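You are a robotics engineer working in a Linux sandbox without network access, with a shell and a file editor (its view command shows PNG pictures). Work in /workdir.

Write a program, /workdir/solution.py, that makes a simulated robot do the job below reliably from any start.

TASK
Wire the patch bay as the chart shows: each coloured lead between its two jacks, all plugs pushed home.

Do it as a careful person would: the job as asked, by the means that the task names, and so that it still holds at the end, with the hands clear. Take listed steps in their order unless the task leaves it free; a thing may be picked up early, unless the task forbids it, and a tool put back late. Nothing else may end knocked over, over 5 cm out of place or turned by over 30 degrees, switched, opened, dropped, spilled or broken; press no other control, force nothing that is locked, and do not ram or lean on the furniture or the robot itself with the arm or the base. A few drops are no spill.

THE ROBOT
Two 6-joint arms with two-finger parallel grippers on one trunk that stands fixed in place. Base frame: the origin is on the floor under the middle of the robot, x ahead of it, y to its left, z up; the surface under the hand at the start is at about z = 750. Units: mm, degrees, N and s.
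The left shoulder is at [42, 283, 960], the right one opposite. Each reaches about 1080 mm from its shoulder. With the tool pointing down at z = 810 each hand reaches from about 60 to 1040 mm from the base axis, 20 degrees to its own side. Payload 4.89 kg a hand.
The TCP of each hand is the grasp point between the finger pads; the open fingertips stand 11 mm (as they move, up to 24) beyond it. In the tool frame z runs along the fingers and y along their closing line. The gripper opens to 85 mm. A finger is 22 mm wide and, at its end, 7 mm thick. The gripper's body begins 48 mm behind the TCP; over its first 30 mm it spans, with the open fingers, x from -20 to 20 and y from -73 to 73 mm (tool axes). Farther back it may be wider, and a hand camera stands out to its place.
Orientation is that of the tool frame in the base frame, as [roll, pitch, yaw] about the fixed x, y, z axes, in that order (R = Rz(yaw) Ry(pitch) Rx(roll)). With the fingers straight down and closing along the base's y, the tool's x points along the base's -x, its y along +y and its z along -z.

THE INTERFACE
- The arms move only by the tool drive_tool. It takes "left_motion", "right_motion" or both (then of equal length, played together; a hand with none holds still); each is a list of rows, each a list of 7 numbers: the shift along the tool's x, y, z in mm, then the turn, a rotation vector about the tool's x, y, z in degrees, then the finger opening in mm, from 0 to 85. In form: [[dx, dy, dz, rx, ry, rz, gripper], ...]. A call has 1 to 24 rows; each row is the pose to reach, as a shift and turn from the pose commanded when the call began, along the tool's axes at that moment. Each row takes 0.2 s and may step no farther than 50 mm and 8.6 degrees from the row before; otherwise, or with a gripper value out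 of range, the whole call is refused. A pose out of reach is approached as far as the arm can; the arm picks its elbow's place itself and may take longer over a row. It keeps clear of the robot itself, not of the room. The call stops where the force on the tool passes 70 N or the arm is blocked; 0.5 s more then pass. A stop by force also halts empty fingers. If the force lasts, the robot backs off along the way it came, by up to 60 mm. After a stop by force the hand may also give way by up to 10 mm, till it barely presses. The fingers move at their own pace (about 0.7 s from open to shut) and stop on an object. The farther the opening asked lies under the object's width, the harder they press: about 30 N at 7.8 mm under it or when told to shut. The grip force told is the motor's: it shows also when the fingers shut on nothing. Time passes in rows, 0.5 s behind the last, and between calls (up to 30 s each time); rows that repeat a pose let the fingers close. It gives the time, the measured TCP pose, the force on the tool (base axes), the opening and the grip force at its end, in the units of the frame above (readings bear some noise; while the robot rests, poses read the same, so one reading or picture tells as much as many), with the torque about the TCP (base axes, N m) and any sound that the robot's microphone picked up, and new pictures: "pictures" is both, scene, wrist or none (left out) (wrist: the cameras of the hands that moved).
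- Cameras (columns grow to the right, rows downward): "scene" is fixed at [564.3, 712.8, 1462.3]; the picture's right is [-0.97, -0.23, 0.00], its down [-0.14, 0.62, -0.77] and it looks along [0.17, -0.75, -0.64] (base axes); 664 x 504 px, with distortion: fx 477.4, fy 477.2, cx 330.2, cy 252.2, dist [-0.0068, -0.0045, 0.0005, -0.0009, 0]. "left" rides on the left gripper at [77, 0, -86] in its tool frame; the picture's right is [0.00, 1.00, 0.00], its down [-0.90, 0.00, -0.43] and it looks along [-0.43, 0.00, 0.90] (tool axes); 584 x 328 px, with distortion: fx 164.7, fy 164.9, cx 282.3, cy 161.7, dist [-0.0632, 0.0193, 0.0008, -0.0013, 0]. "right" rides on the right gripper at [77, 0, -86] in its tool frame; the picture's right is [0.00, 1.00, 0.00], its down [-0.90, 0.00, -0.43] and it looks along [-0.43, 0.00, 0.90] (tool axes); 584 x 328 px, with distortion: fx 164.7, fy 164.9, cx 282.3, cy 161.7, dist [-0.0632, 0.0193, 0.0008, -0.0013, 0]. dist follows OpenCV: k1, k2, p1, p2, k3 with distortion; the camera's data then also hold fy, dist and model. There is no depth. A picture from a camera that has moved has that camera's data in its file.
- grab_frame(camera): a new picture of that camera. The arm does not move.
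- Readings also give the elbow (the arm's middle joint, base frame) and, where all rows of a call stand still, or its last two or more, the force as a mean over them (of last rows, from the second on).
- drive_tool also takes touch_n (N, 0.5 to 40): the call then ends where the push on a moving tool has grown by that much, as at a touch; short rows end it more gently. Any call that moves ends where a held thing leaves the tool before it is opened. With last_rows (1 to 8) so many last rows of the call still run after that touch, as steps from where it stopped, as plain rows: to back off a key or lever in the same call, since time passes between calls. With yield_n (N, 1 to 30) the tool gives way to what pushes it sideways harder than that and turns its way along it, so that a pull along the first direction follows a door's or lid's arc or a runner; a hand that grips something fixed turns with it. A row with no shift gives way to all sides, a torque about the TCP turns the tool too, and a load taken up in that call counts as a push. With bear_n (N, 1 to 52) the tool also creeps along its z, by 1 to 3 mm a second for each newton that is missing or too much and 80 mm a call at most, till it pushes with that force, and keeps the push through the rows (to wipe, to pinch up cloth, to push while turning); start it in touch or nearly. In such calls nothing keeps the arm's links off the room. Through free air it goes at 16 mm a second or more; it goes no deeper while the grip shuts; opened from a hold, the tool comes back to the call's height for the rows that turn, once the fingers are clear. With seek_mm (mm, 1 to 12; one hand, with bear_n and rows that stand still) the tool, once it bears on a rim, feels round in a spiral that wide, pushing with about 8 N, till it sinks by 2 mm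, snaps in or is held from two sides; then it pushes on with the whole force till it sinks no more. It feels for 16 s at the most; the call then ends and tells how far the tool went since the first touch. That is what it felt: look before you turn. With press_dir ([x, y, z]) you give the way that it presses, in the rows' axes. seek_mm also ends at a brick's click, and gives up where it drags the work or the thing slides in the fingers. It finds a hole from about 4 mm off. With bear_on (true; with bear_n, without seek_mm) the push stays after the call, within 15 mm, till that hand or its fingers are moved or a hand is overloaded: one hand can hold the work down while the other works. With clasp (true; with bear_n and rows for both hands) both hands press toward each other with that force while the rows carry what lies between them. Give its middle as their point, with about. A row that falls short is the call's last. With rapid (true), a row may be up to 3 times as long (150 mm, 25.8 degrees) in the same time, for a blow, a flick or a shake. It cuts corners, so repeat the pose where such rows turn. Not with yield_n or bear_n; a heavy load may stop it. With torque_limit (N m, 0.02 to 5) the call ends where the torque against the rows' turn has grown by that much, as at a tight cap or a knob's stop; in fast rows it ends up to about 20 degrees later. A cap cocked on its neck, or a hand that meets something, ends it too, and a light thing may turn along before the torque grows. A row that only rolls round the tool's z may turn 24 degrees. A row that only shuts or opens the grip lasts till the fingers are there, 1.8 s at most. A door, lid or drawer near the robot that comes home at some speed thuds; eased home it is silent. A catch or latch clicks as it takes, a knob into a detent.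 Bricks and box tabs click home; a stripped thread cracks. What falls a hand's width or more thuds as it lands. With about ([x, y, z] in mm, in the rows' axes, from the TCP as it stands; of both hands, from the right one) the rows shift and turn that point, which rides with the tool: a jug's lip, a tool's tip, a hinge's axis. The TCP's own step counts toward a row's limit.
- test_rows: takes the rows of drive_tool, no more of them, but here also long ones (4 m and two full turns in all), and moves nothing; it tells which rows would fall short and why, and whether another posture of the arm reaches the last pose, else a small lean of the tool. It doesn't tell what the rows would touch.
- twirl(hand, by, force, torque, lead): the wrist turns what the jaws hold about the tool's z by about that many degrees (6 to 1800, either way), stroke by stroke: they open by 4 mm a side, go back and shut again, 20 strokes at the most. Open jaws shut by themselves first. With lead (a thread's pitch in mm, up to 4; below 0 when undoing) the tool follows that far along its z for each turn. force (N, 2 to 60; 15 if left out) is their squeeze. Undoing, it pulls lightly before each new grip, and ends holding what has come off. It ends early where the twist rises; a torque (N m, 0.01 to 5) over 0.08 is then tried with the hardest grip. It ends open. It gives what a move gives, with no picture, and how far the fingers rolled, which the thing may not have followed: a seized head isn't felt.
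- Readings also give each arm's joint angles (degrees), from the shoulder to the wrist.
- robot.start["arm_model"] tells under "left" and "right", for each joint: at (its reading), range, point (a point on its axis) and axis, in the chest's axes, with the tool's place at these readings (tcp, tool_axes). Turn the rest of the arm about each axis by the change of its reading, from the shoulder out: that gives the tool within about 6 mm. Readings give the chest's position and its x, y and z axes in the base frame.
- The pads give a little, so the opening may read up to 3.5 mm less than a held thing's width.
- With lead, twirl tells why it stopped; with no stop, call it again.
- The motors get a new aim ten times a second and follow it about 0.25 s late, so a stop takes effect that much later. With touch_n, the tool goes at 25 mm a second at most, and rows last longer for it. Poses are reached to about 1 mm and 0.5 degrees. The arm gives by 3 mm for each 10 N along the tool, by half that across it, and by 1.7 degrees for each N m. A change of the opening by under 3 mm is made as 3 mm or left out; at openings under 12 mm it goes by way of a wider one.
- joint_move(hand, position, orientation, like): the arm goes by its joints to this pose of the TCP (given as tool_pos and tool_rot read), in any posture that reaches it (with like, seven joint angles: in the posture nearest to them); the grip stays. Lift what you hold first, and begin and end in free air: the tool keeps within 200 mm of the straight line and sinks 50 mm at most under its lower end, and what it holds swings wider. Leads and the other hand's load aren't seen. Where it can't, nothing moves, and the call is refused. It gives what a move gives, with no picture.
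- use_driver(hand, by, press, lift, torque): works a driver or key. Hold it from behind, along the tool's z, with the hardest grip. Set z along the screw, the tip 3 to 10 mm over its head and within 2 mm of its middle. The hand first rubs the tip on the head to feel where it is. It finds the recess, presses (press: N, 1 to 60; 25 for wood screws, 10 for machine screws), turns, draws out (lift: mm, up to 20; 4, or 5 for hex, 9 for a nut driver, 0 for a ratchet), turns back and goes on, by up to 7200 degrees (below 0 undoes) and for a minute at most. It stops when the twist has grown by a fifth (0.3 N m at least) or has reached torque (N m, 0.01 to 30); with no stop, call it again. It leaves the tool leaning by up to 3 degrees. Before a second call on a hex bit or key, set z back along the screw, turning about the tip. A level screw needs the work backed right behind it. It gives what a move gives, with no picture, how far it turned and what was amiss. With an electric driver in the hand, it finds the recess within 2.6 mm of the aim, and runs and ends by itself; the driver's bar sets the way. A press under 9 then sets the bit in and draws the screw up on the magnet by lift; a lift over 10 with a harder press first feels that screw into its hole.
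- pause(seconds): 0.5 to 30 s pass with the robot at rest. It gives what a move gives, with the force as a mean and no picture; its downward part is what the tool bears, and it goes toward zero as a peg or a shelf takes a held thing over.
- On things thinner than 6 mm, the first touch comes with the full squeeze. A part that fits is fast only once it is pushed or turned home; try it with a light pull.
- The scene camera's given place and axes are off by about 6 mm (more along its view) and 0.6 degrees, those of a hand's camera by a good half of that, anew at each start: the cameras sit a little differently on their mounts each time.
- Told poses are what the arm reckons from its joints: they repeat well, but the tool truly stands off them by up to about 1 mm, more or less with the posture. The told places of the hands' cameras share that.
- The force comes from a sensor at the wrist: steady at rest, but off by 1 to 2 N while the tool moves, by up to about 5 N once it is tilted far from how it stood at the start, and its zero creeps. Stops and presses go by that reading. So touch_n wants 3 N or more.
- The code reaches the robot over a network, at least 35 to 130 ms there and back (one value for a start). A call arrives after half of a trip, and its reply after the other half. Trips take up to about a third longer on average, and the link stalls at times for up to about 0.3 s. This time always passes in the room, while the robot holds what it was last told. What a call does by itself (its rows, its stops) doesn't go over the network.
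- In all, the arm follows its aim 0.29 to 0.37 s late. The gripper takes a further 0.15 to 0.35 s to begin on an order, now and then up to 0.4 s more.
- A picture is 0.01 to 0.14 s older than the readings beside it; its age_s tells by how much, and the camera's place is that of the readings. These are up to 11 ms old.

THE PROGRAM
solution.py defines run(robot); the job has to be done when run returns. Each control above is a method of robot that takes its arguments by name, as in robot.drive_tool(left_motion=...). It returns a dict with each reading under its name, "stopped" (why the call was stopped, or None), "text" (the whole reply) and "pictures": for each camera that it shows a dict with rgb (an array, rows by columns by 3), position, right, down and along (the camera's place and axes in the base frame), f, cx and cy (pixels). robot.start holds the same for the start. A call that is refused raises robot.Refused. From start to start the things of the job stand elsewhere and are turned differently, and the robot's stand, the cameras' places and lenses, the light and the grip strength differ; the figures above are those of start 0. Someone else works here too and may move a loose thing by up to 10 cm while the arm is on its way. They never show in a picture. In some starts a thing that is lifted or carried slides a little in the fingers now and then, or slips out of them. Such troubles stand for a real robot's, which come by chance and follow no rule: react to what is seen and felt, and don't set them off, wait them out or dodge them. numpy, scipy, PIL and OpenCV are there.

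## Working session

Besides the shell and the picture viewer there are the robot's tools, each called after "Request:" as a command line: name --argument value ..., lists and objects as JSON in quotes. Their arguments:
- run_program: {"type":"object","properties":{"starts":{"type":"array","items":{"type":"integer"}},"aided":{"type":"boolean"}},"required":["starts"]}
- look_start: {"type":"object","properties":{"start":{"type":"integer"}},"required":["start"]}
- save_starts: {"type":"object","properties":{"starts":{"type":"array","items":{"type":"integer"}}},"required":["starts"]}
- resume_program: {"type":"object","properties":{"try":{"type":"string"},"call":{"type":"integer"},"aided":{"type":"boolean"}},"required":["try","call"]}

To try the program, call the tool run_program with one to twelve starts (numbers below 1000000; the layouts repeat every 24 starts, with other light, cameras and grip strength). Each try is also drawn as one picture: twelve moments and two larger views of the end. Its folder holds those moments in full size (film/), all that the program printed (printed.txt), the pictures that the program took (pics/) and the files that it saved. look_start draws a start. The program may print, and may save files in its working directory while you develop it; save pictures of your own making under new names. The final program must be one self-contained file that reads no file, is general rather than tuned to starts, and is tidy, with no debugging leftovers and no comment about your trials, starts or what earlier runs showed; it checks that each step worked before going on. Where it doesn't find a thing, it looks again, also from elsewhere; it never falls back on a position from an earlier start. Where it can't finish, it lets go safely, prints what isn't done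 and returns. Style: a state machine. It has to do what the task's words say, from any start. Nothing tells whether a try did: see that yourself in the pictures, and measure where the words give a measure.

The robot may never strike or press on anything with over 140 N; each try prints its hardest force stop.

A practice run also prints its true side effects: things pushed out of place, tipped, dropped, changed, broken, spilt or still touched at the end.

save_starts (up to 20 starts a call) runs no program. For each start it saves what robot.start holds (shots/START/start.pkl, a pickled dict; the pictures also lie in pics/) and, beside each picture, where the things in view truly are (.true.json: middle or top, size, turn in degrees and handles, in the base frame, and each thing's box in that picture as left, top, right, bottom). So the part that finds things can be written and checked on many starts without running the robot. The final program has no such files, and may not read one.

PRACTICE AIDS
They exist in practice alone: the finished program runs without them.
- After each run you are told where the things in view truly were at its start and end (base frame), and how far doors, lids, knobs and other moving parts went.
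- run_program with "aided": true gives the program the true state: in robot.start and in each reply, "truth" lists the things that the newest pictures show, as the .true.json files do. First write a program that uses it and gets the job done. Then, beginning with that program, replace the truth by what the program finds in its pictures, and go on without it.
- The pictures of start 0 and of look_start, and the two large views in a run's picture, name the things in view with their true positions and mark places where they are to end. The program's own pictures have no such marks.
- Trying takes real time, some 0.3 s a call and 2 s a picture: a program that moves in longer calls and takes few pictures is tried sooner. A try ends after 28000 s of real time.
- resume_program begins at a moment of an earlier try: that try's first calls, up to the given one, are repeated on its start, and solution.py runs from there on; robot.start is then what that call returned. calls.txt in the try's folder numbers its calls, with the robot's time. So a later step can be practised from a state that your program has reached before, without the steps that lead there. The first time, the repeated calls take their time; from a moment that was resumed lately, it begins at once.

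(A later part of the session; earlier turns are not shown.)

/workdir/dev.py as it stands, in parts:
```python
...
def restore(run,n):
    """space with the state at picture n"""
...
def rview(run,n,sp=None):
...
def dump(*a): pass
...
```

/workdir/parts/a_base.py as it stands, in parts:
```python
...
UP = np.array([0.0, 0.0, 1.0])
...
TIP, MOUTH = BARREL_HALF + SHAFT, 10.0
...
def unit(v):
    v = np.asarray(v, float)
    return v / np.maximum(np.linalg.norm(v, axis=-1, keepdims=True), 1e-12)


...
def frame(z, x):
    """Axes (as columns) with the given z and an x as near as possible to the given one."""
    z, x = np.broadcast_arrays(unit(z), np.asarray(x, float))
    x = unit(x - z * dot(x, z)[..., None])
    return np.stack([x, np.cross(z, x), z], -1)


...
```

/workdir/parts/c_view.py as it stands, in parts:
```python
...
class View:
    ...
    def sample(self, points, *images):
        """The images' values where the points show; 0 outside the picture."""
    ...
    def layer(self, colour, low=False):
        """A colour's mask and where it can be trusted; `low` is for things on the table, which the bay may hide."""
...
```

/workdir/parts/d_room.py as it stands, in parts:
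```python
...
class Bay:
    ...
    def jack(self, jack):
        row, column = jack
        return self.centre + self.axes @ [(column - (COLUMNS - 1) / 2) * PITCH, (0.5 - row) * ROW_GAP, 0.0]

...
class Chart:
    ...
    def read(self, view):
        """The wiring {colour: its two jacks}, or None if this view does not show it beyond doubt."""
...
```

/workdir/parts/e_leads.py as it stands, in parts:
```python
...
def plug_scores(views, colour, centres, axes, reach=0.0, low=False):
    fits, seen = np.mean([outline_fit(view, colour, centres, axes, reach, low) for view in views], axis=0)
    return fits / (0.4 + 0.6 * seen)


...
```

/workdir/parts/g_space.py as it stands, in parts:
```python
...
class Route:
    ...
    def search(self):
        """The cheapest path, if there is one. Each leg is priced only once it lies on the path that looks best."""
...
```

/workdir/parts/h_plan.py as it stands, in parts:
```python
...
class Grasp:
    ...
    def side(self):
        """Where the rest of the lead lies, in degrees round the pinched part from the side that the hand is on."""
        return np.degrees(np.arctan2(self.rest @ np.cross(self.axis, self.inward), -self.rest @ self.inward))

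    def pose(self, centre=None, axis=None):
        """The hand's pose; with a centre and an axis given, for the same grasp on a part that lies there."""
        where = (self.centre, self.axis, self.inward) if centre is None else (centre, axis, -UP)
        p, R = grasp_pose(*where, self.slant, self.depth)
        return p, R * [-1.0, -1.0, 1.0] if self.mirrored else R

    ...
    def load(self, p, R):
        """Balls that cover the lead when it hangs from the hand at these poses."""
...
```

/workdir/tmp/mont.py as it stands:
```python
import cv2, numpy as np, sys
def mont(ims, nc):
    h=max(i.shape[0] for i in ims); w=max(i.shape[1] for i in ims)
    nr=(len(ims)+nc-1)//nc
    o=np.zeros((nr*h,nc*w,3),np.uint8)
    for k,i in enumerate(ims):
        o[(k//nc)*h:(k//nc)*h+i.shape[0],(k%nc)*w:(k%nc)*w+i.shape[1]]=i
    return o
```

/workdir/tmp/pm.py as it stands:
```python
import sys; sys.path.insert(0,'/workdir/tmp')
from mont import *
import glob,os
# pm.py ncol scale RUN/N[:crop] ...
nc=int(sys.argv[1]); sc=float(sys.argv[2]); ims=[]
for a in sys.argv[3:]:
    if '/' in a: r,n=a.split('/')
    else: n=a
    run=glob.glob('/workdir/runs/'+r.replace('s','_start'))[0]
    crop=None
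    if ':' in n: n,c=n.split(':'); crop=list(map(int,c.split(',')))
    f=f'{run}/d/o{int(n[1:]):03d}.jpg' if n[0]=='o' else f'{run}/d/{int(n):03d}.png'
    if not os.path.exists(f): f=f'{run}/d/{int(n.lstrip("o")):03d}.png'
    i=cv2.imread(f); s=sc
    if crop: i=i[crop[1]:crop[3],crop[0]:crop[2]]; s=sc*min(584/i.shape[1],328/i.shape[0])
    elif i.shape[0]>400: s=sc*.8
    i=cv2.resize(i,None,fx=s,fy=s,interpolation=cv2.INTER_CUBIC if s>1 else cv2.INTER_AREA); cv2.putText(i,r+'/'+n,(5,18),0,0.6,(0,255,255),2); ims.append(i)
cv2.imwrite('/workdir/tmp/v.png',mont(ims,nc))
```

```bash
cd /workdir; cat tmp/sb; tmp/sb 033; for s in 101 105 113 115 116 118 216 217 218 219 222 223; do echo -n "$s: "; grep -E "judged" runs/033_start$s/log.txt | tail -1 | sed 's/.*judged//' | sed 's/[(), ]\+/ /g' | cut -c1-170; done
```

```text
#!/usr/bin/env python3
import sys,glob,re,itertools
for d in sorted(glob.glob(f'/workdir/runs/{sys.argv[1]}*'),key=lambda d:int(d.split('start')[-1].split('_')[0])):
    L=open(d+'/log.txt').read().splitlines(); st=''; out=[]; snaps=0
    for l in L:
        m=re.match(r'\[ *([\d.]+) c(\d+) p(\d+)\] (.*)',l)
        if not m: continue
        if m[4].startswith('STATE'): st=m[4][6:]
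        if 'snap' in m[4] and 'sound' in m[4]: snaps+=1
        if m[4].startswith(('SETBACK','CRASH','ABORT')) or 'tug ' in m[4] or 'STOPPED' in m[4] or ('sound' in m[4] and 'snap' not in m[4]): out.append((f"{st}: {m[4].replace('SETBACK ','').replace('the ','').strip()[:48]}",m[3]))
    print(d.split('/')[-1],'snaps',snaps,L[-1][1:7].strip(),'s',L[-1].split('] ')[-1])
    for k,g in itertools.groupby(out,key=lambda o:o[0]): print('   ',k,'p'+','.join(o[1] for o in g))
033_start101 snaps 15 2895.0 s END real 3261
    unplug orange: sound ['heard: pop'] p195
033_start105 snaps 14 2511.3 s END real 2843
033_start113 snaps 14 2298.7 s END real 2663
033_start115 snaps 14 2548.3 s END real 2909
    bring_second orange: plug is not where it was p171
033_start116 snaps 14 2376.2 s END real 2742
    choose_lead orange: tug stopped in row 6 (ri [-0.1  0.  -2.4] [-0.   p155
    choose_lead orange: a cord holds hand back p155
033_start118 snaps 14 2777.2 s END real 3115
    bring_first yellow: lead hangs wrong way round p80
    move_lead white: cord is not where it was p124
    bring_first purple: tug stopped in row 18 (r [-0.4 -0.4  0.3] [ 0.4  p157
    bring_first purple: tug stopped in row 13 (r [ 0.6 -0.8 -0.9] [ 0.   p157
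    choose_lead orange: tug stopped in row 6 (ri [-0.5 -0.4  0.8] [-0.2  p183
033_start216 snaps 14 2609.4 s END real 2895
033_start217 snaps 14 2296.4 s END real 2628
033_start218 snaps 12 2825.2 s END real 3108
    bring_first orange: lead does not hang freely p166
    choose_lead orange: tug stopped in row 5 (ri [ 0.9  1.3 -2.1] [-0.4  p184
    choose_lead orange: a cord holds hand back p184
    choose_lead orange: sound ['heard: thud'] p184
    take_second orange: loose plug was not found p191
    shift_second purple: fingers stopped at 0 mm p196
    bring_second purple: loose plug cannot be brought to its jack p205
    unplug orange: sound ['heard: pop'] p211
    bring_second purple: loose plug cannot be brought to its jack p228,232,236,240
    recover purple: ABORT p240
033_start219 snaps 14 2427.2 s END real 2781
    bring_first blue: tug stopped in row 2 (le [ 0.1 -0.1 -0. ] [-0.2  p53
    bring_first blue: tug stopped in row 2 (le [-0.8 -1.   0.4] [ 0.6  p53
    bring_first blue: tug stopped in row 2 (le [-1.6 -0.5  0.2] [-0.   p53
    bring_first blue: tug stopped in row 2 (le [-1.4 -0.4  0.5] [-0.7  p53
    bring_first blue: a cord holds hand back p53
033_start222 snaps 14 2803.6 s END real 3262
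033_start223 snaps 15 2983.9 s END real 3374
    unplug orange: sound ['heard: pop'] p190
    land_second orange: no free way was found p192
101:  { 0 0 : 0.82 1 0 : 0.85 0 1 : 0.79 1 1 : 0.86 0 2 : 0.76 0 3 : 0.71 1 3 : 0.83 0 4 : 0.51 1 4 : 0.5 1 5 : 0.83 0 6 : 0.64 1 6 : 0.8 0 7 : 0.63 1 7 : 0.77}
105:  { 0 0 : 0.81 1 0 : 0.84 0 1 : 0.81 1 1 : 0.79 0 2 : 0.71 0 3 : 0.65 1 3 : 0.83 0 4 : 0.58 1 4 : 0.52 1 5 : 0.85 0 6 : 0.57 1 6 : 0.74 0 7 : 0.48 1 7 : 0.83}
113:  { 0 0 : 0.62 1 0 : 0.83 0 1 : 0.66 1 1 : 0.81 0 2 : 0.69 0 3 : 0.55 1 3 : 0.82 0 4 : 0.51 1 4 : 0.58 1 5 : 0.79 0 6 : 0.71 1 6 : 0.79 0 7 : 0.76 1 7 : 0.73}
115:  { 0 0 : 0.79 1 0 : 0.87 0 1 : 0.71 1 1 : 0.86 0 2 : 0.77 0 3 : 0.76 1 3 : 0.75 0 4 : 0.47 1 4 : 0.61 1 5 : 0.83 0 6 : 0.76 1 6 : 0.81 0 7 : 0.67 1 7 : 0.77}
116:  { 0 0 : 0.94 1 0 : 0.85 0 1 : 0.85 1 1 : 0.88 0 2 : 0.85 0 3 : 0.74 1 3 : 0.81 0 4 : 0.48 1 4 : 0.53 1 5 : 0.87 0 6 : 0.69 1 6 : 0.83 0 7 : 0.77 1 7 : 0.86}
118:  { 0 0 : 0.87 1 0 : 0.79 0 1 : 0.86 1 1 : 0.79 0 2 : 0.83 0 3 : 0.75 1 3 : 0.81 0 4 : 0.47 1 4 : 0.62 1 5 : 0.77 0 6 : 0.61 1 6 : 0.79 0 7 : 0.7 1 7 : 0.77}
216:  { 0 0 : 0.5 1 0 : 0.88 0 1 : 0.66 1 1 : 0.77 0 2 : 0.58 0 3 : 0.64 1 3 : 0.74 0 4 : 0.52 1 4 : 0.62 1 5 : 0.86 0 6 : 0.6 1 6 : 0.85 0 7 : 0.72 1 7 : 0.82}
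217:  { 0 0 : 0.84 1 0 : 0.82 0 1 : 0.73 1 1 : 0.83 0 2 : 0.65 0 3 : 0.68 1 3 : 0.76 0 4 : 0.5 1 4 : 0.7 1 5 : 0.89 0 6 : 0.81 1 6 : 0.72 0 7 : 0.81 1 7 : 0.82}
218: 219:  { 0 0 : 0.72 1 0 : 0.88 0 1 : 0.73 1 1 : 0.9 0 2 : 0.77 0 3 : 0.75 1 3 : 0.77 0 4 : 0.57 1 4 : 0.62 1 5 : 0.86 0 6 : 0.77 1 6 : 0.79 0 7 : 0.88 1 7 : 0.85}
222:  { 0 0 : 0.88 1 0 : 0.83 0 1 : 0.91 1 1 : 0.86 0 2 : 0.84 0 3 : 0.83 1 3 : 0.85 0 4 : 0.46 1 4 : 0.64 1 5 : 0.89 0 6 : 0.63 1 6 : 0.82 0 7 : 0.85 1 7 : 0.8}
223:  { 0 0 : 0.77 1 0 : 0.88 0 1 : 0.78 1 1 : 0.88 0 2 : 0.61 0 3 : 0.77 1 3 : 0.8 0 4 : 0.46 1 4 : 0.58 1 5 : 0.89 0 6 : 0.67 1 6 : 0.78 0 7 : 0.8 1 7 : 0.88}
```

```bash
cd /workdir && cat > tmp/ls2.py <<'EOF'
import sys,glob,re
for d in sorted(glob.glob(f'/workdir/runs/{sys.argv[1]}*'),key=lambda d:int(d.split('start')[-1].split('_')[0])):
    L=open(d+'/log.txt').read().splitlines(); out=[]; pend=None; col=''; side=''
    for l in L:
        m=re.match(r'\[ *([\d.]+) c(\d+) p(\d+)\] (.*)',l)
        if not m: continue
        t=m[4].strip()
        if t.startswith('STATE'): col=t.split()[-1]
        if t.startswith('side'): side=t
        if t.startswith('landing'):
            j=re.search(r'\] (None|\(1, \d\))',t)[1]; s=side.split(); pend=f"{col[:3]} p{m[3]} s{s[1]} l{s[5][:-2]} d{s[7]} {j[-2] if j!='None' else '-'}"
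        if t.startswith('placed') and pend and t.split()[1][:3]==pend[:3]:
            tip=re.search(r'tip \[(.*?)\]',t)[1].replace('.','').split(); tilt=re.search(r'tilt (\d+)',t)[1]
            out.append(pend+f" tip {','.join(tip)} t{tilt}"); pend=None
        if t.startswith('rests') and pend: out.append(pend+' RESTS'); pend=None
    print(d.split('/')[-1][4:], ' | '.join(o for o in out if len(sys.argv)<3 or o[:3] in sys.argv[2:]))
EOF
python3 tmp/ls2.py 033 red blu yel gre;  python3 tmp/ls2.py 033 whi pur ora
```

```text
start101 red p25 s-82 l-36 d46 - tip -17,-42,-1 t14 | blu p45 s-116 l-16 d77 0 tip -40,-64,-10 t0 | yel p75 s-99 l-16 d49 2 RESTS | gre p95 s-88 l-16 d55 3 tip 7,-61,0 t31
start105 red p25 s-82 l-30 d52 - tip -15,-46,-1 t16 | blu p45 s-82 l-25 d55 1 tip 0,-63,-10 t4 | yel p75 s-104 l-5 d62 2 RESTS | gre p95 s-88 l-5 d56 3 RESTS
start113 red p25 s-82 l-34 d50 - tip -18,-42,-2 t14 | blu p45 s-118 l1 d84 0 tip -41,-64,-11 t1 | yel p75 s-93 l-9 d56 2 RESTS | gre p95 s-98 l-4 d53 3 RESTS
start115 red p25 s-85 l-33 d53 - tip -19,-43,-1 t14 | blu p45 s-119 l2 d91 0 tip -40,-64,-10 t2 | yel p75 s-89 l-13 d56 2 RESTS | gre p95 s-91 l2 d56 3 RESTS
start116 red p25 s-82 l-35 d49 - tip -25,-44,-2 t11 | blu p45 s-98 l-10 d67 0 tip -41,-65,-10 t6 | yel p70 s-123 l-1 d81 2 RESTS | gre p90 s-98 l-0 d60 3 RESTS
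start118 red p25 s-80 l-27 d51 - tip -12,-50,-1 t16 | blu p45 s-108 l-2 d64 1 tip 35,-94,3 t55 | yel p90 s-120 l-2 d120 2 tip 69,-100,7 t61 | gre p113 s-92 l-2 d59 3 RESTS
start216 red p25 s-88 l-31 d54 - tip -20,-41,-0 t9 | blu p58 s-111 l4 d57 0 tip -59,-67,2 t45 | yel p88 s-86 l-7 d52 2 RESTS | gre p108 s-100 l8 d61 3 RESTS
start217 red p25 s-91 l-23 d53 - tip -18,-38,-1 t5 | blu p40 s-117 l7 d65 0 tip -41,-66,-9 t4 | yel p65 s-92 l-3 d54 2 RESTS | gre p85 s-93 l-3 d53 3 RESTS
start218 red p25 s-82 l-31 d48 - tip -21,-43,-1 t10 | blu p45 s-91 l-21 d55 0 tip -41,-64,-10 t5 | yel p70 s-112 l-10 d63 2 RESTS | gre p90 s-92 l-10 d54 3 tip -19,-72,-1 t20
start219 red p25 s79 l171 d54 - tip -23,-42,-1 t21 | blu p63 s-99 l1 d61 1 tip -1,-64,-11 t3 | yel p88 s-82 l-14 d51 2 RESTS | gre p103 s-92 l-4 d60 3 RESTS
start222 red p25 s-86 l-31 d55 - tip -16,-43,-1 t12 | blu p50 s-119 l4 d78 0 tip -40,-63,-10 t2 | yel p95 s-84 l-16 d57 2 RESTS | gre p115 s-89 l4 d59 3 RESTS
start223 red p25 s-80 l-37 d48 - tip -23,-42,-2 t13 | blu p63 s-117 l-12 d83 0 tip -41,-65,-10 t2 | yel p98 s-84 l-17 d54 2 RESTS | gre p118 s-92 l-12 d59 3 RESTS
start101 whi p118 s-97 l-16 d55 4 tip -1,-61,-10 t3 | pur p156 s-92 l-26 d56 5 RESTS | ora p176 s-92 l-61 d61 6 RESTS | ora p199 s-72 l-46 d58 7 tip -1,-67,-7 t9
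start105 whi p115 s-105 l-5 d57 4 tip 0,-64,-10 t4 | pur p143 s-90 l-20 d57 5 RESTS | ora p163 s-95 l-65 d58 6 tip -41,-67,-9 t6
start113 whi p115 s-102 l1 d63 4 tip -1,-63,-11 t1 | pur p133 s-74 l-44 d48 5 RESTS | ora p153 s-94 l-24 d57 6 tip -42,-66,-11 t6
start115 whi p115 s-100 l2 d54 4 tip -2,-62,-11 t3 | pur p144 s-83 l-33 d60 5 RESTS | ora p164 s-91 l-23 d58 6 tip -28,-62,-1 t22
start116 whi p110 s-103 l-0 d60 4 tip -2,-61,-11 t2 | pur p133 s-98 l-30 d57 5 RESTS | ora p153 s-94 l-45 d60 6 tip -39,-66,-11 t6
start118 whi p138 s-98 l-2 d62 4 tip -0,-53,-0 t10 | pur p161 s-98 l-47 d56 5 RESTS | ora p181 s-90 l-47 d56 6 tip -40,-64,-12 t1
start216 whi p128 s-92 l-2 d58 4 tip -1,-63,-10 t1 | pur p151 s-89 l-16 d54 5 RESTS | ora p171 s-105 l-1 d61 6 tip -41,-67,-10 t6
start217 whi p105 s-98 l2 d56 4 tip -1,-76,0 t24 | pur p123 s-81 l-38 d54 5 RESTS | ora p143 s-103 l-38 d64 6 tip -40,-65,-11 t3
start218 whi p120 s-97 l-10 d59 4 tip -1,-62,-11 t1 | pur p148 s-90 l-26 d58 5 RESTS | ora p176 s-105 l-70 d83 - tip -52,6,-2 t30 | ora p215 s-116 l-56 d88 - tip -50,-1,-1 t26
start219 whi p118 s-93 l-3 d59 4 tip -2,-63,-10 t2 | pur p136 s-91 l-19 d50 5 RESTS | ora p151 s-91 l-24 d53 6 tip -40,-68,-9 t6
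start222 whi p135 s-86 l-11 d55 4 tip -2,-61,-11 t0 | pur p163 s-91 l-21 d56 5 tip -59,-78,0 t32 | ora p186 s-95 l-56 d61 6 tip -40,-68,-9 t6
start223 whi p138 s-89 l-12 d55 4 tip 1,-62,-11 t4 | pur p156 s-81 l-32 d57 5 RESTS | ora p176 s-111 l-57 d68 - tip -57,-2,-3 t20 | ora p207 s-86 l-12 d79 7 tip -2,-66,-10 t2
```

```bash
cd /workdir && tmp/lg2 033_start218 160 212 170 | grep -v -E "bay |look_at|tare|fixtures" | head -120
```

```text
c884 p160 find_lead orange | p163 direct 22.6 least 15.7 2 plugs ('right', 35, 0.5, -90, (22.11021625660115, 210.0))
c890 p163 take_first orange | p164 last look [0.1 0.3 0. ] 0.3 0.88 1.0 | - | p164 width 14.0 40.7 [-0.4 -0.3 -0.1] [ 1.5 0. -0.1]
c899 p164 bring_first orange | p166 SETBACK the lead does not hang freely
c915 p168 find_lead orange | p171 direct 22.5 least 15.7 2 plugs ('right', 35, 0.5, -90, (22.017657384441115, 210.0))
c921 p171 take_first orange | p172 last look [0.1 0.3 0. ] 0.2 0.84 1.0 | - | p172 width 13.5 40.9 [-0. -0.5 0.1] [ 0.9 0.1 -0.3]
c927 p172 bring_first orange | p174 side -105 26.6 (0, 7) -70.0 drop 83
c933 p174 land_second orange | p176 landing [-58. -5. 0.] None False | p177 peck 0.0 330 9.7 | p177 <snap']
c979 p179 take_second orange | p182 2nd [-58, -16, 22, 0.72, [0.11, 0.49 | p182 placed orange [-57. -17. 22.] tip [-52. 6. -2.] tilt 30 cost 75 fault 0 | p182 remedy gain 72.4 effort 14.7 right 45.0 28.5 6.7 [-56, -71, -71]
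c986 p182 shift_second orange | p183 last look [ 0. 0. -0.] 0.9 0.0 0.0 | - | p183 width 8.1 40.7 [ 0.4 -0.2 -0.2] [ 1.2 0. -0.4] | p184 tug stopped in row 5 (ri [ 0.9 1.3 -2.1] [-0.4 -0.2 -0.1] [ 833. -206. 940.] 3 | p184 SETBACK a cord holds the hand back
c1003 p184 shake_off orange | p184 <thud']
c1009 p185 take_second orange | p191 2nd [-33, -45, 17, 0.38, [0.51, -0.42 | p191 SETBACK the loose plug was not found
c1025 p192 stow_second purple | p195 2nd [13, -109, -27, 0.92, [0.41, -0 | p195 placed purple [ 13. -109. -27.] tip [ 31. -109. -53.] tilt 24 cost 1000 fault 0 | p195 remedy gain 917.4 effort 5.4 right 35.0 28.5 0.0 [-85, -85, -85, -85]
c1031 p195 shift_second purple | p196 last look [-0.4 -0.4 0.5] 0.6 0.99 1.0 | - | p196 width 0.0 33.1 [-0.3 0.5 1. ] [-0.7 0. 3.4] | p196 SETBACK the fingers stopped at 0 mm
c1042 p197 take_second orange | p200 2nd [-28, -42, 6, 0.75, [0.66, -0.66
c1050 p201 stow_second purple | p205 2nd [45, -112, -39, 0.8, [0.77, -0.24 | p205 placed purple [ 45. -112. -39.] tip [ 80. -123. -50.] tilt 54 cost 1000 fault 0 | p205 remedy gain 999.0 effort 1000.0
c1060 p205 bring_second purple | p205 second plan 1000.0 | p205 after green 1000.0 | p205 SETBACK the loose plug cannot be brought to its jack
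c1063 p206 take_second orange | p210 2nd [-28, -42, 7, 0.73, [0.66, -0.63 | p210 placed orange [-28. -42. 7.] tip [ 2. -71. 4.] tilt 66 cost 126 fault 0 | p210 remedy gain 81.1 effort 122.3 right 45.0 0.0 72.3 [-56, -71, -86, -101, -116, -131, -131]
c1071 p210 unplug orange | p210 unplug grasp right 12.2 28.0 -68 -56 | p211 last look [0. 0. 0.] 0.0 0.62 0.75 | - | p211 width 13.5 40.5 [-0.1 -0. 0.9] [-0.5 -1.1 0.6] | p211 <pop'] | p211 pulled [ 0.2 0.4 -0.6] 13.5
c1081 p211 bring_first orange
```

```bash
cd /workdir && python3 tmp/pm.py 3 1.2 033s218/174 176 177 033s223/176 033s101/176 179; tmp/lg2 033_start101 170 206 200 | head -40; tmp/lg2 033_start223 170 212 200 | head -40
```

```text
 | p171 direct 19.3 least 7.3 2 plugs ('right', 35, 0.5, -90, (18.828860583661466, 225.0)) | p171 move 19.5
c873 p171 take_first orange | p172 last look [-0.3 0.2 0. ] 0.3 0.87 1.0 | - | p172 width 14.1 35.7 [0.2 0.2 0.3] [1.5 1.6 1.1]
c879 p172 bring_first orange | p174 side -92 19.3 (0, 7) -61.0 drop 61
c885 p174 land_second orange | p176 landing [-43. -22. 0.] (1, 6) True | p177 peck 0.0 315 9.3 | p177 <snap']
c937 p179 take_second orange | p185 2nd [-48, -39, 16, 0.72, [0.04, -0.85
c953 p186 stow_second purple | p189 2nd [-39, -61, 20, 0.85, [-0.02, -0.05 | p189 rests purple [ 0. 1. -10.]
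c963 p190 take_second orange | p194 2nd [-48, -39, 15, 0.85, [-0, -0.81 | p194 placed orange [-48. -39. 15.] tip [-48. -76. 4.] tilt 54 cost 1025 fault 0 | p194 remedy gain 1024.1 effort 1000.0
c971 p194 unplug orange | p194 unplug grasp right 1.6 28.0 -65 -76 | p195 last look [0. 0. 0.] 0.0 0.71 0.8 | - | p195 width 14.1 35.9 [-0.1 -0.6 -0.4] [ 1.4 -0.5 -0.5] | p195 <pop'] | p195 pulled [-0.4 1.6 -1.9] 14.1
c978 p195 bring_first orange | p197 side -72 1.7 (0, 7) -46.0 drop 58
c982 p197 land_second orange | p199 landing [-23. -42. 0.] (1, 7) True | p200 peck 0.0 300 7.1 | p200 <snap']
c1033 p202 take_second orange | p205 2nd [-8, -68, 23, 0.84, [0.16, 0.03 | p205 placed orange [ -9. -68. 23.] tip [ -1. -67. -7.] tilt 9 cost 3 fault 0
c1040 p205 bring_second orange | p205 second plan 3.0 right 35.0 0.0 28.0 leans [-76, -76] [[-20, -64], [-40, -64]] | p206 last look [ 0.2 -0.3 -0.8] 1.2 0.53 0.73 | - | p206 width 14.1 35.7 [ 0.2 -0.7 0.3] [ 1.2 -0.4 -0.7]
 | p171 direct 19.4 least 4.9 2 plugs ('right', 35, 0.5, -90, (18.928549563346298, 225.0)) | p171 move 19.7
c844 p171 take_first orange | p172 last look [-0. 0.2 0. ] 0.1 0.81 1.0 | - | p172 width 14.0 24.9 [-0. -0. 0.3] [-0.1 1.8 0.1]
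c850 p172 bring_first orange | p174 side -111 24.2 (0, 7) -57.0 drop 68
c856 p174 land_second orange | p176 landing [-51. -11. 0.] None True | p177 peck 0.0 315 10.7 | p177 <snap']
c896 p179 take_second orange | p182 2nd [-53, -17, 24, 0.58, [-0.08, 0.33 | p182 placed orange [-53. -17. 24.] tip [-57. -2. -3.] tilt 20 cost 88 fault 0 | p182 remedy gain 86.6 effort 9.9 right 35.0 28.5 4.5 [-42, -42, -57]
c902 p182 shift_second orange | p183 last look [-0.5 -0. 1.7] 2.3 0.59 0.69 | - | p183 width 8.0 24.6 [-0.6 0.3 -0.3] [-0.8 1.3 0.3]
c920 p185 take_second orange | p189 2nd [-24, -67, 13, 0.72, [0.42, -0.73 | p189 placed orange [-24. -67. 13.] tip [ -5. -101. 4.] tilt 58 cost 1000 fault 0 | p189 remedy gain 999.1 effort 1000.0
c929 p189 unplug orange | p189 unplug grasp right 1.4 28.0 -53 -57 | p190 last look [0. 0. 0.] 0.0 0.84 0.97 | - | p190 width 14.0 24.6 [-0.2 -0.4 0.1] [ 1.9 -1.3 0.6] | p190 <pop'] | p190 pulled [-0.1 0.8 -1. ] 14.0
c938 p190 bring_first orange | p192 side -137 21.8 (0, 7) -12.0 drop 92
c942 p192 land_second orange | p192 SETBACK no free way was found
c952 p194 find_lead orange | p197 direct 26.9 least 8.2 2 plugs ('right', 45, 1.5, -90, (25.396359016448983, 210.0)) | p197 move 20.3
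c958 p197 move_lead orange | p197 grasp orange left plug 70 False 0.1 [ 702. -125. 757.] to [ 712. -145. 757.] 90 | p198 last look [-0.2 -0.3 0. ] 0.0 0.99 1.0 | - | p198 width 14.0 24.7 [0.4 0.2 0.1] [-0.2 0.2 0.4]
c971 p199 find_lead orange | p202 direct 8.9 least 8.2 2 plugs ('right', 28, 1.7, -90, (7.175761568343043, 270.0))
c977 p202 take_first orange | p203 last look [0. 0.2 0. ] 0.3 0.85 1.0 | - | p203 width 14.0 25.2 [ 0.3 -0.4 0.3] [0.9 1.1 1. ]
c984 p203 bring_first orange | p205 side -86 6.4 (0, 7) -12.0 drop 79
c990 p205 land_second orange | p207 landing [ -6. -49. 0.] (1, 7) True | p208 peck 0.0 270 8.5 | p208 <snap']
c1041 p210 take_second orange | p212 2nd [-0, -65, 19, 0.73, [0.02, -0.04
```

View /workdir/tmp/v.png

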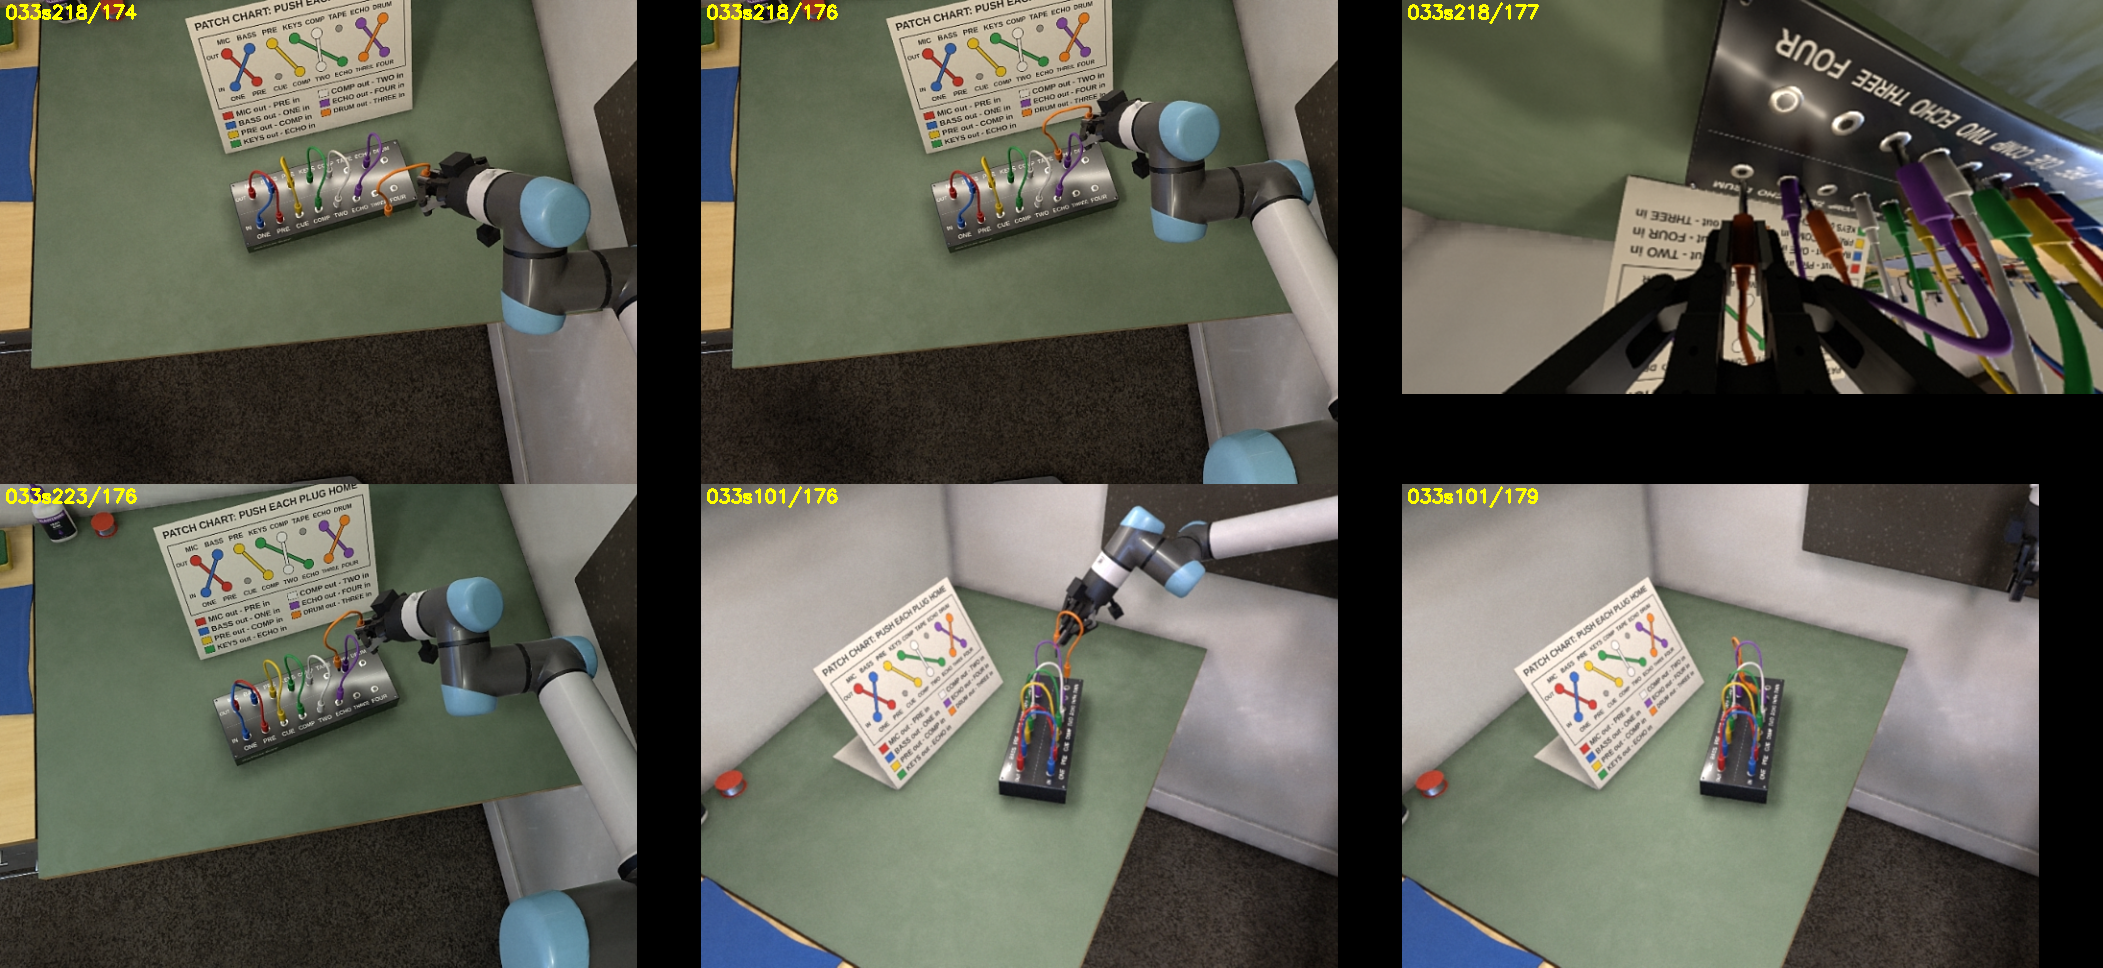

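```bash
cd /workdir && cat > tmp/j3.py <<'EOF'
from dev import *
import dev,re; dev.note=lambda *a:None
data=[]
for d in sorted(glob.glob('/workdir/runs/033*')):
    r=d.split('/')[-1]; pend=None
    for l in open(d+'/log.txt'):
        m=re.match(r'\[ *([\d.]+) c(\d+) p(\d+)\] (.*)',l)
        if not m: continue
        t=m[4].strip()
        if t.startswith('STATE'): col=t.split()[-1]
        if t.startswith('landing'):
            j=re.search(r'\] (None|\(1, \d\))',t)[1]; pend=None if j=='None' else (r,col,int(m[3])+1,(1,int(j[-2])))
        if pend and t.startswith('placed') and t.split()[1]==pend[1]:
            tip=list(map(float,re.search(r'tip \[(.*?)\]',t)[1].split())); data.append((*pend,tip[2]<-4.5 and tip[1]>-72)); pend=None
        if pend and t.startswith('rests') and t.split()[1]==pend[1]: data.append((*pend,True)); pend=None
for d in sorted(glob.glob('/workdir/runs/03[12]*')):
    r=d.split('/')[-1]
    for l in open(d+'/log.txt'):
        m=re.match(r'\[ *([\d.]+) c(\d+) p(\d+)\] (.*)',l)
        if not m: continue
        if m[4].startswith('JACK'): col=m[4].split()[1]; j=(1,int(m[4][-2]))
        if m[4].startswith('TRIAL'): data.append((r,col,int(m[3]),j,'CAPT' in m[4]))
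pickle.dump(data,open('/workdir/tmp/j3.pkl','wb')); print(len(data),sum(d[-1] for d in data))
EOF
./py tmp/j3.py; cat > tmp/j4.py <<'EOF'
from dev import *
import dev; dev.note=lambda *a:None
data=pickle.load(open('/workdir/tmp/j3.pkl','rb')); res=[]; part=int(sys.argv[1])
for r,col,p,j,cap in data[part::4]:
    sp=restore(r,p); v=rview(r,p,sp); mouth=sp.bay.jack(j); eye=v.pose()[0]; ax=frame(UP,mouth-eye)
    g=np.mgrid[-30:31:2.,-24:25:1.5,-.6:.61:.15,-.6:.61:.1].reshape(4,-1).T
    axes=unit(np.c_[g[:,2:],-np.ones(len(g))]@ax.T); tips=mouth+np.c_[g[:,:2],np.zeros(len(g))]@ax.T
    c=tips-TIP*axes; k=v.sample(c,v.layer(col)).prod(-1)>0.15
    so=plug_scores([v],col,c[k],axes[k],1.5) if k.any() else np.zeros(1)
    out=[]
    for tilt,sh in ((.1,1.),(.15,1.5),(.2,2.)):
        h=np.mgrid[-sh:sh+.01:sh/2,-sh:sh+.01:sh/2,-tilt:tilt+.01:tilt/3,-tilt:tilt+.01:tilt/3].reshape(4,-1).T
        a=unit(np.c_[h[:,2:],-np.ones(len(h))]@ax.T); cc=mouth+np.c_[h[:,:2],np.zeros(len(h))]@ax.T-(TIP-MOUTH+.5)*a
        out.append(plug_scores([v],col,cc,a,1.5).max())
    res.append((r,col,p,cap,out,so.max()))
pickle.dump(res,open(f'/workdir/tmp/j4_{part}.pkl','wb'))
EOF
for k in 0 1 2 3; do ./py tmp/j4.py $k & done; wait; cat > tmp/j5.py <<'EOF'
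import pickle,numpy as np
R=sum([pickle.load(open(f'/workdir/tmp/j4_{k}.pkl','rb')) for k in range(4)],[])
for w in (False,True):
  for k in range(3):
    for cap in (True,False):
        x=np.array([[r[4][k],r[4][k]-r[5]] for r in R if r[3]==cap and (r[1]=='white')==w]); print('white' if w else 'col',k,cap,len(x),np.percentile(x[:,0],[0,5,15,50,85,95,100]).round(2),np.percentile(x[:,1],[0,5,15,50,85,95,100]).round(2))
for r in sorted(R):
    if r[0][:3]=='033' and (not r[3] or r[4][1]-r[5]<-.08): print(r[:4],np.round(r[4],2),round(r[5],2))
EOF
python3 tmp/j5.py; nproc
```

```text
246 164
col 0 True 136 [0.59 0.69 0.81 0.93 0.97 0.99 1.01] [-0.35 -0.08  0.04  0.1   0.13  0.15  0.17]
col 0 False 53 [-0.3   0.02  0.2   0.41  0.63  0.72  0.83] [-1.26 -0.88 -0.76 -0.51 -0.31 -0.22 -0.1 ]
col 1 True 136 [0.6  0.7  0.83 0.92 0.97 0.99 1.02] [-0.32 -0.08  0.04  0.1   0.13  0.15  0.17]
col 1 False 53 [-0.24  0.17  0.27  0.51  0.66  0.79  0.94] [-1.19 -0.78 -0.67 -0.4  -0.28 -0.13 -0.05]
col 2 True 136 [0.6  0.7  0.82 0.92 0.96 0.99 1.01] [-0.28 -0.06  0.02  0.09  0.13  0.16  0.19]
col 2 False 53 [-0.    0.23  0.29  0.53  0.68  0.8   0.95] [-0.96 -0.7  -0.63 -0.37 -0.25 -0.12 -0.04]
white 0 True 28 [0.43 0.47 0.53 0.62 0.68 0.7  0.77] [-0.31 -0.26 -0.19  0.03  0.07  0.09  0.09]
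white 0 False 29 [0.03 0.08 0.15 0.23 0.36 0.48 0.56] [-0.62 -0.59 -0.55 -0.43 -0.32 -0.21 -0.2 ]
white 1 True 28 [0.51 0.53 0.55 0.61 0.68 0.69 0.75] [-0.24 -0.19 -0.16  0.03  0.08  0.08  0.09]
white 1 False 29 [0.1  0.14 0.16 0.25 0.38 0.53 0.56] [-0.6  -0.52 -0.49 -0.39 -0.3  -0.2  -0.17]
white 2 True 28 [0.52 0.52 0.54 0.62 0.67 0.68 0.75] [-0.23 -0.2  -0.18  0.03  0.06  0.08  0.09]
white 2 False 29 [0.12 0.13 0.16 0.26 0.38 0.53 0.56] [-0.59 -0.52 -0.48 -0.39 -0.29 -0.2  -0.16]
('033_start101', 'green', 96, False) [-0.07  0.27  0.52] 0.87
('033_start101', 'orange', 177, False) [0.24 0.27 0.27] 0.96
('033_start101', 'yellow', 76, True) [0.77 0.84 0.84] 0.96
('033_start105', 'yellow', 76, True) [0.63 0.66 0.7 ] 0.96
('033_start113', 'blue', 46, True) [0.59 0.6  0.6 ] 0.68
('033_start115', 'orange', 165, False) [0.78 0.82 0.8 ] 0.9
('033_start118', 'blue', 46, False) [0.4  0.4  0.48] 0.9
('033_start118', 'orange', 182, True) [0.79 0.78 0.81] 0.87
('033_start118', 'white', 139, False) [0.1  0.13 0.13] 0.66
('033_start118', 'yellow', 91, False) [0.07 0.14 0.2 ] 0.91
('033_start216', 'blue', 59, False) [0.14 0.2  0.26] 0.68
('033_start217', 'white', 106, False) [0.28 0.3  0.32] 0.71
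('033_start218', 'green', 91, False) [0.22 0.29 0.28] 0.93
('033_start222', 'purple', 164, False) [0.52 0.53 0.55] 0.81
2
```

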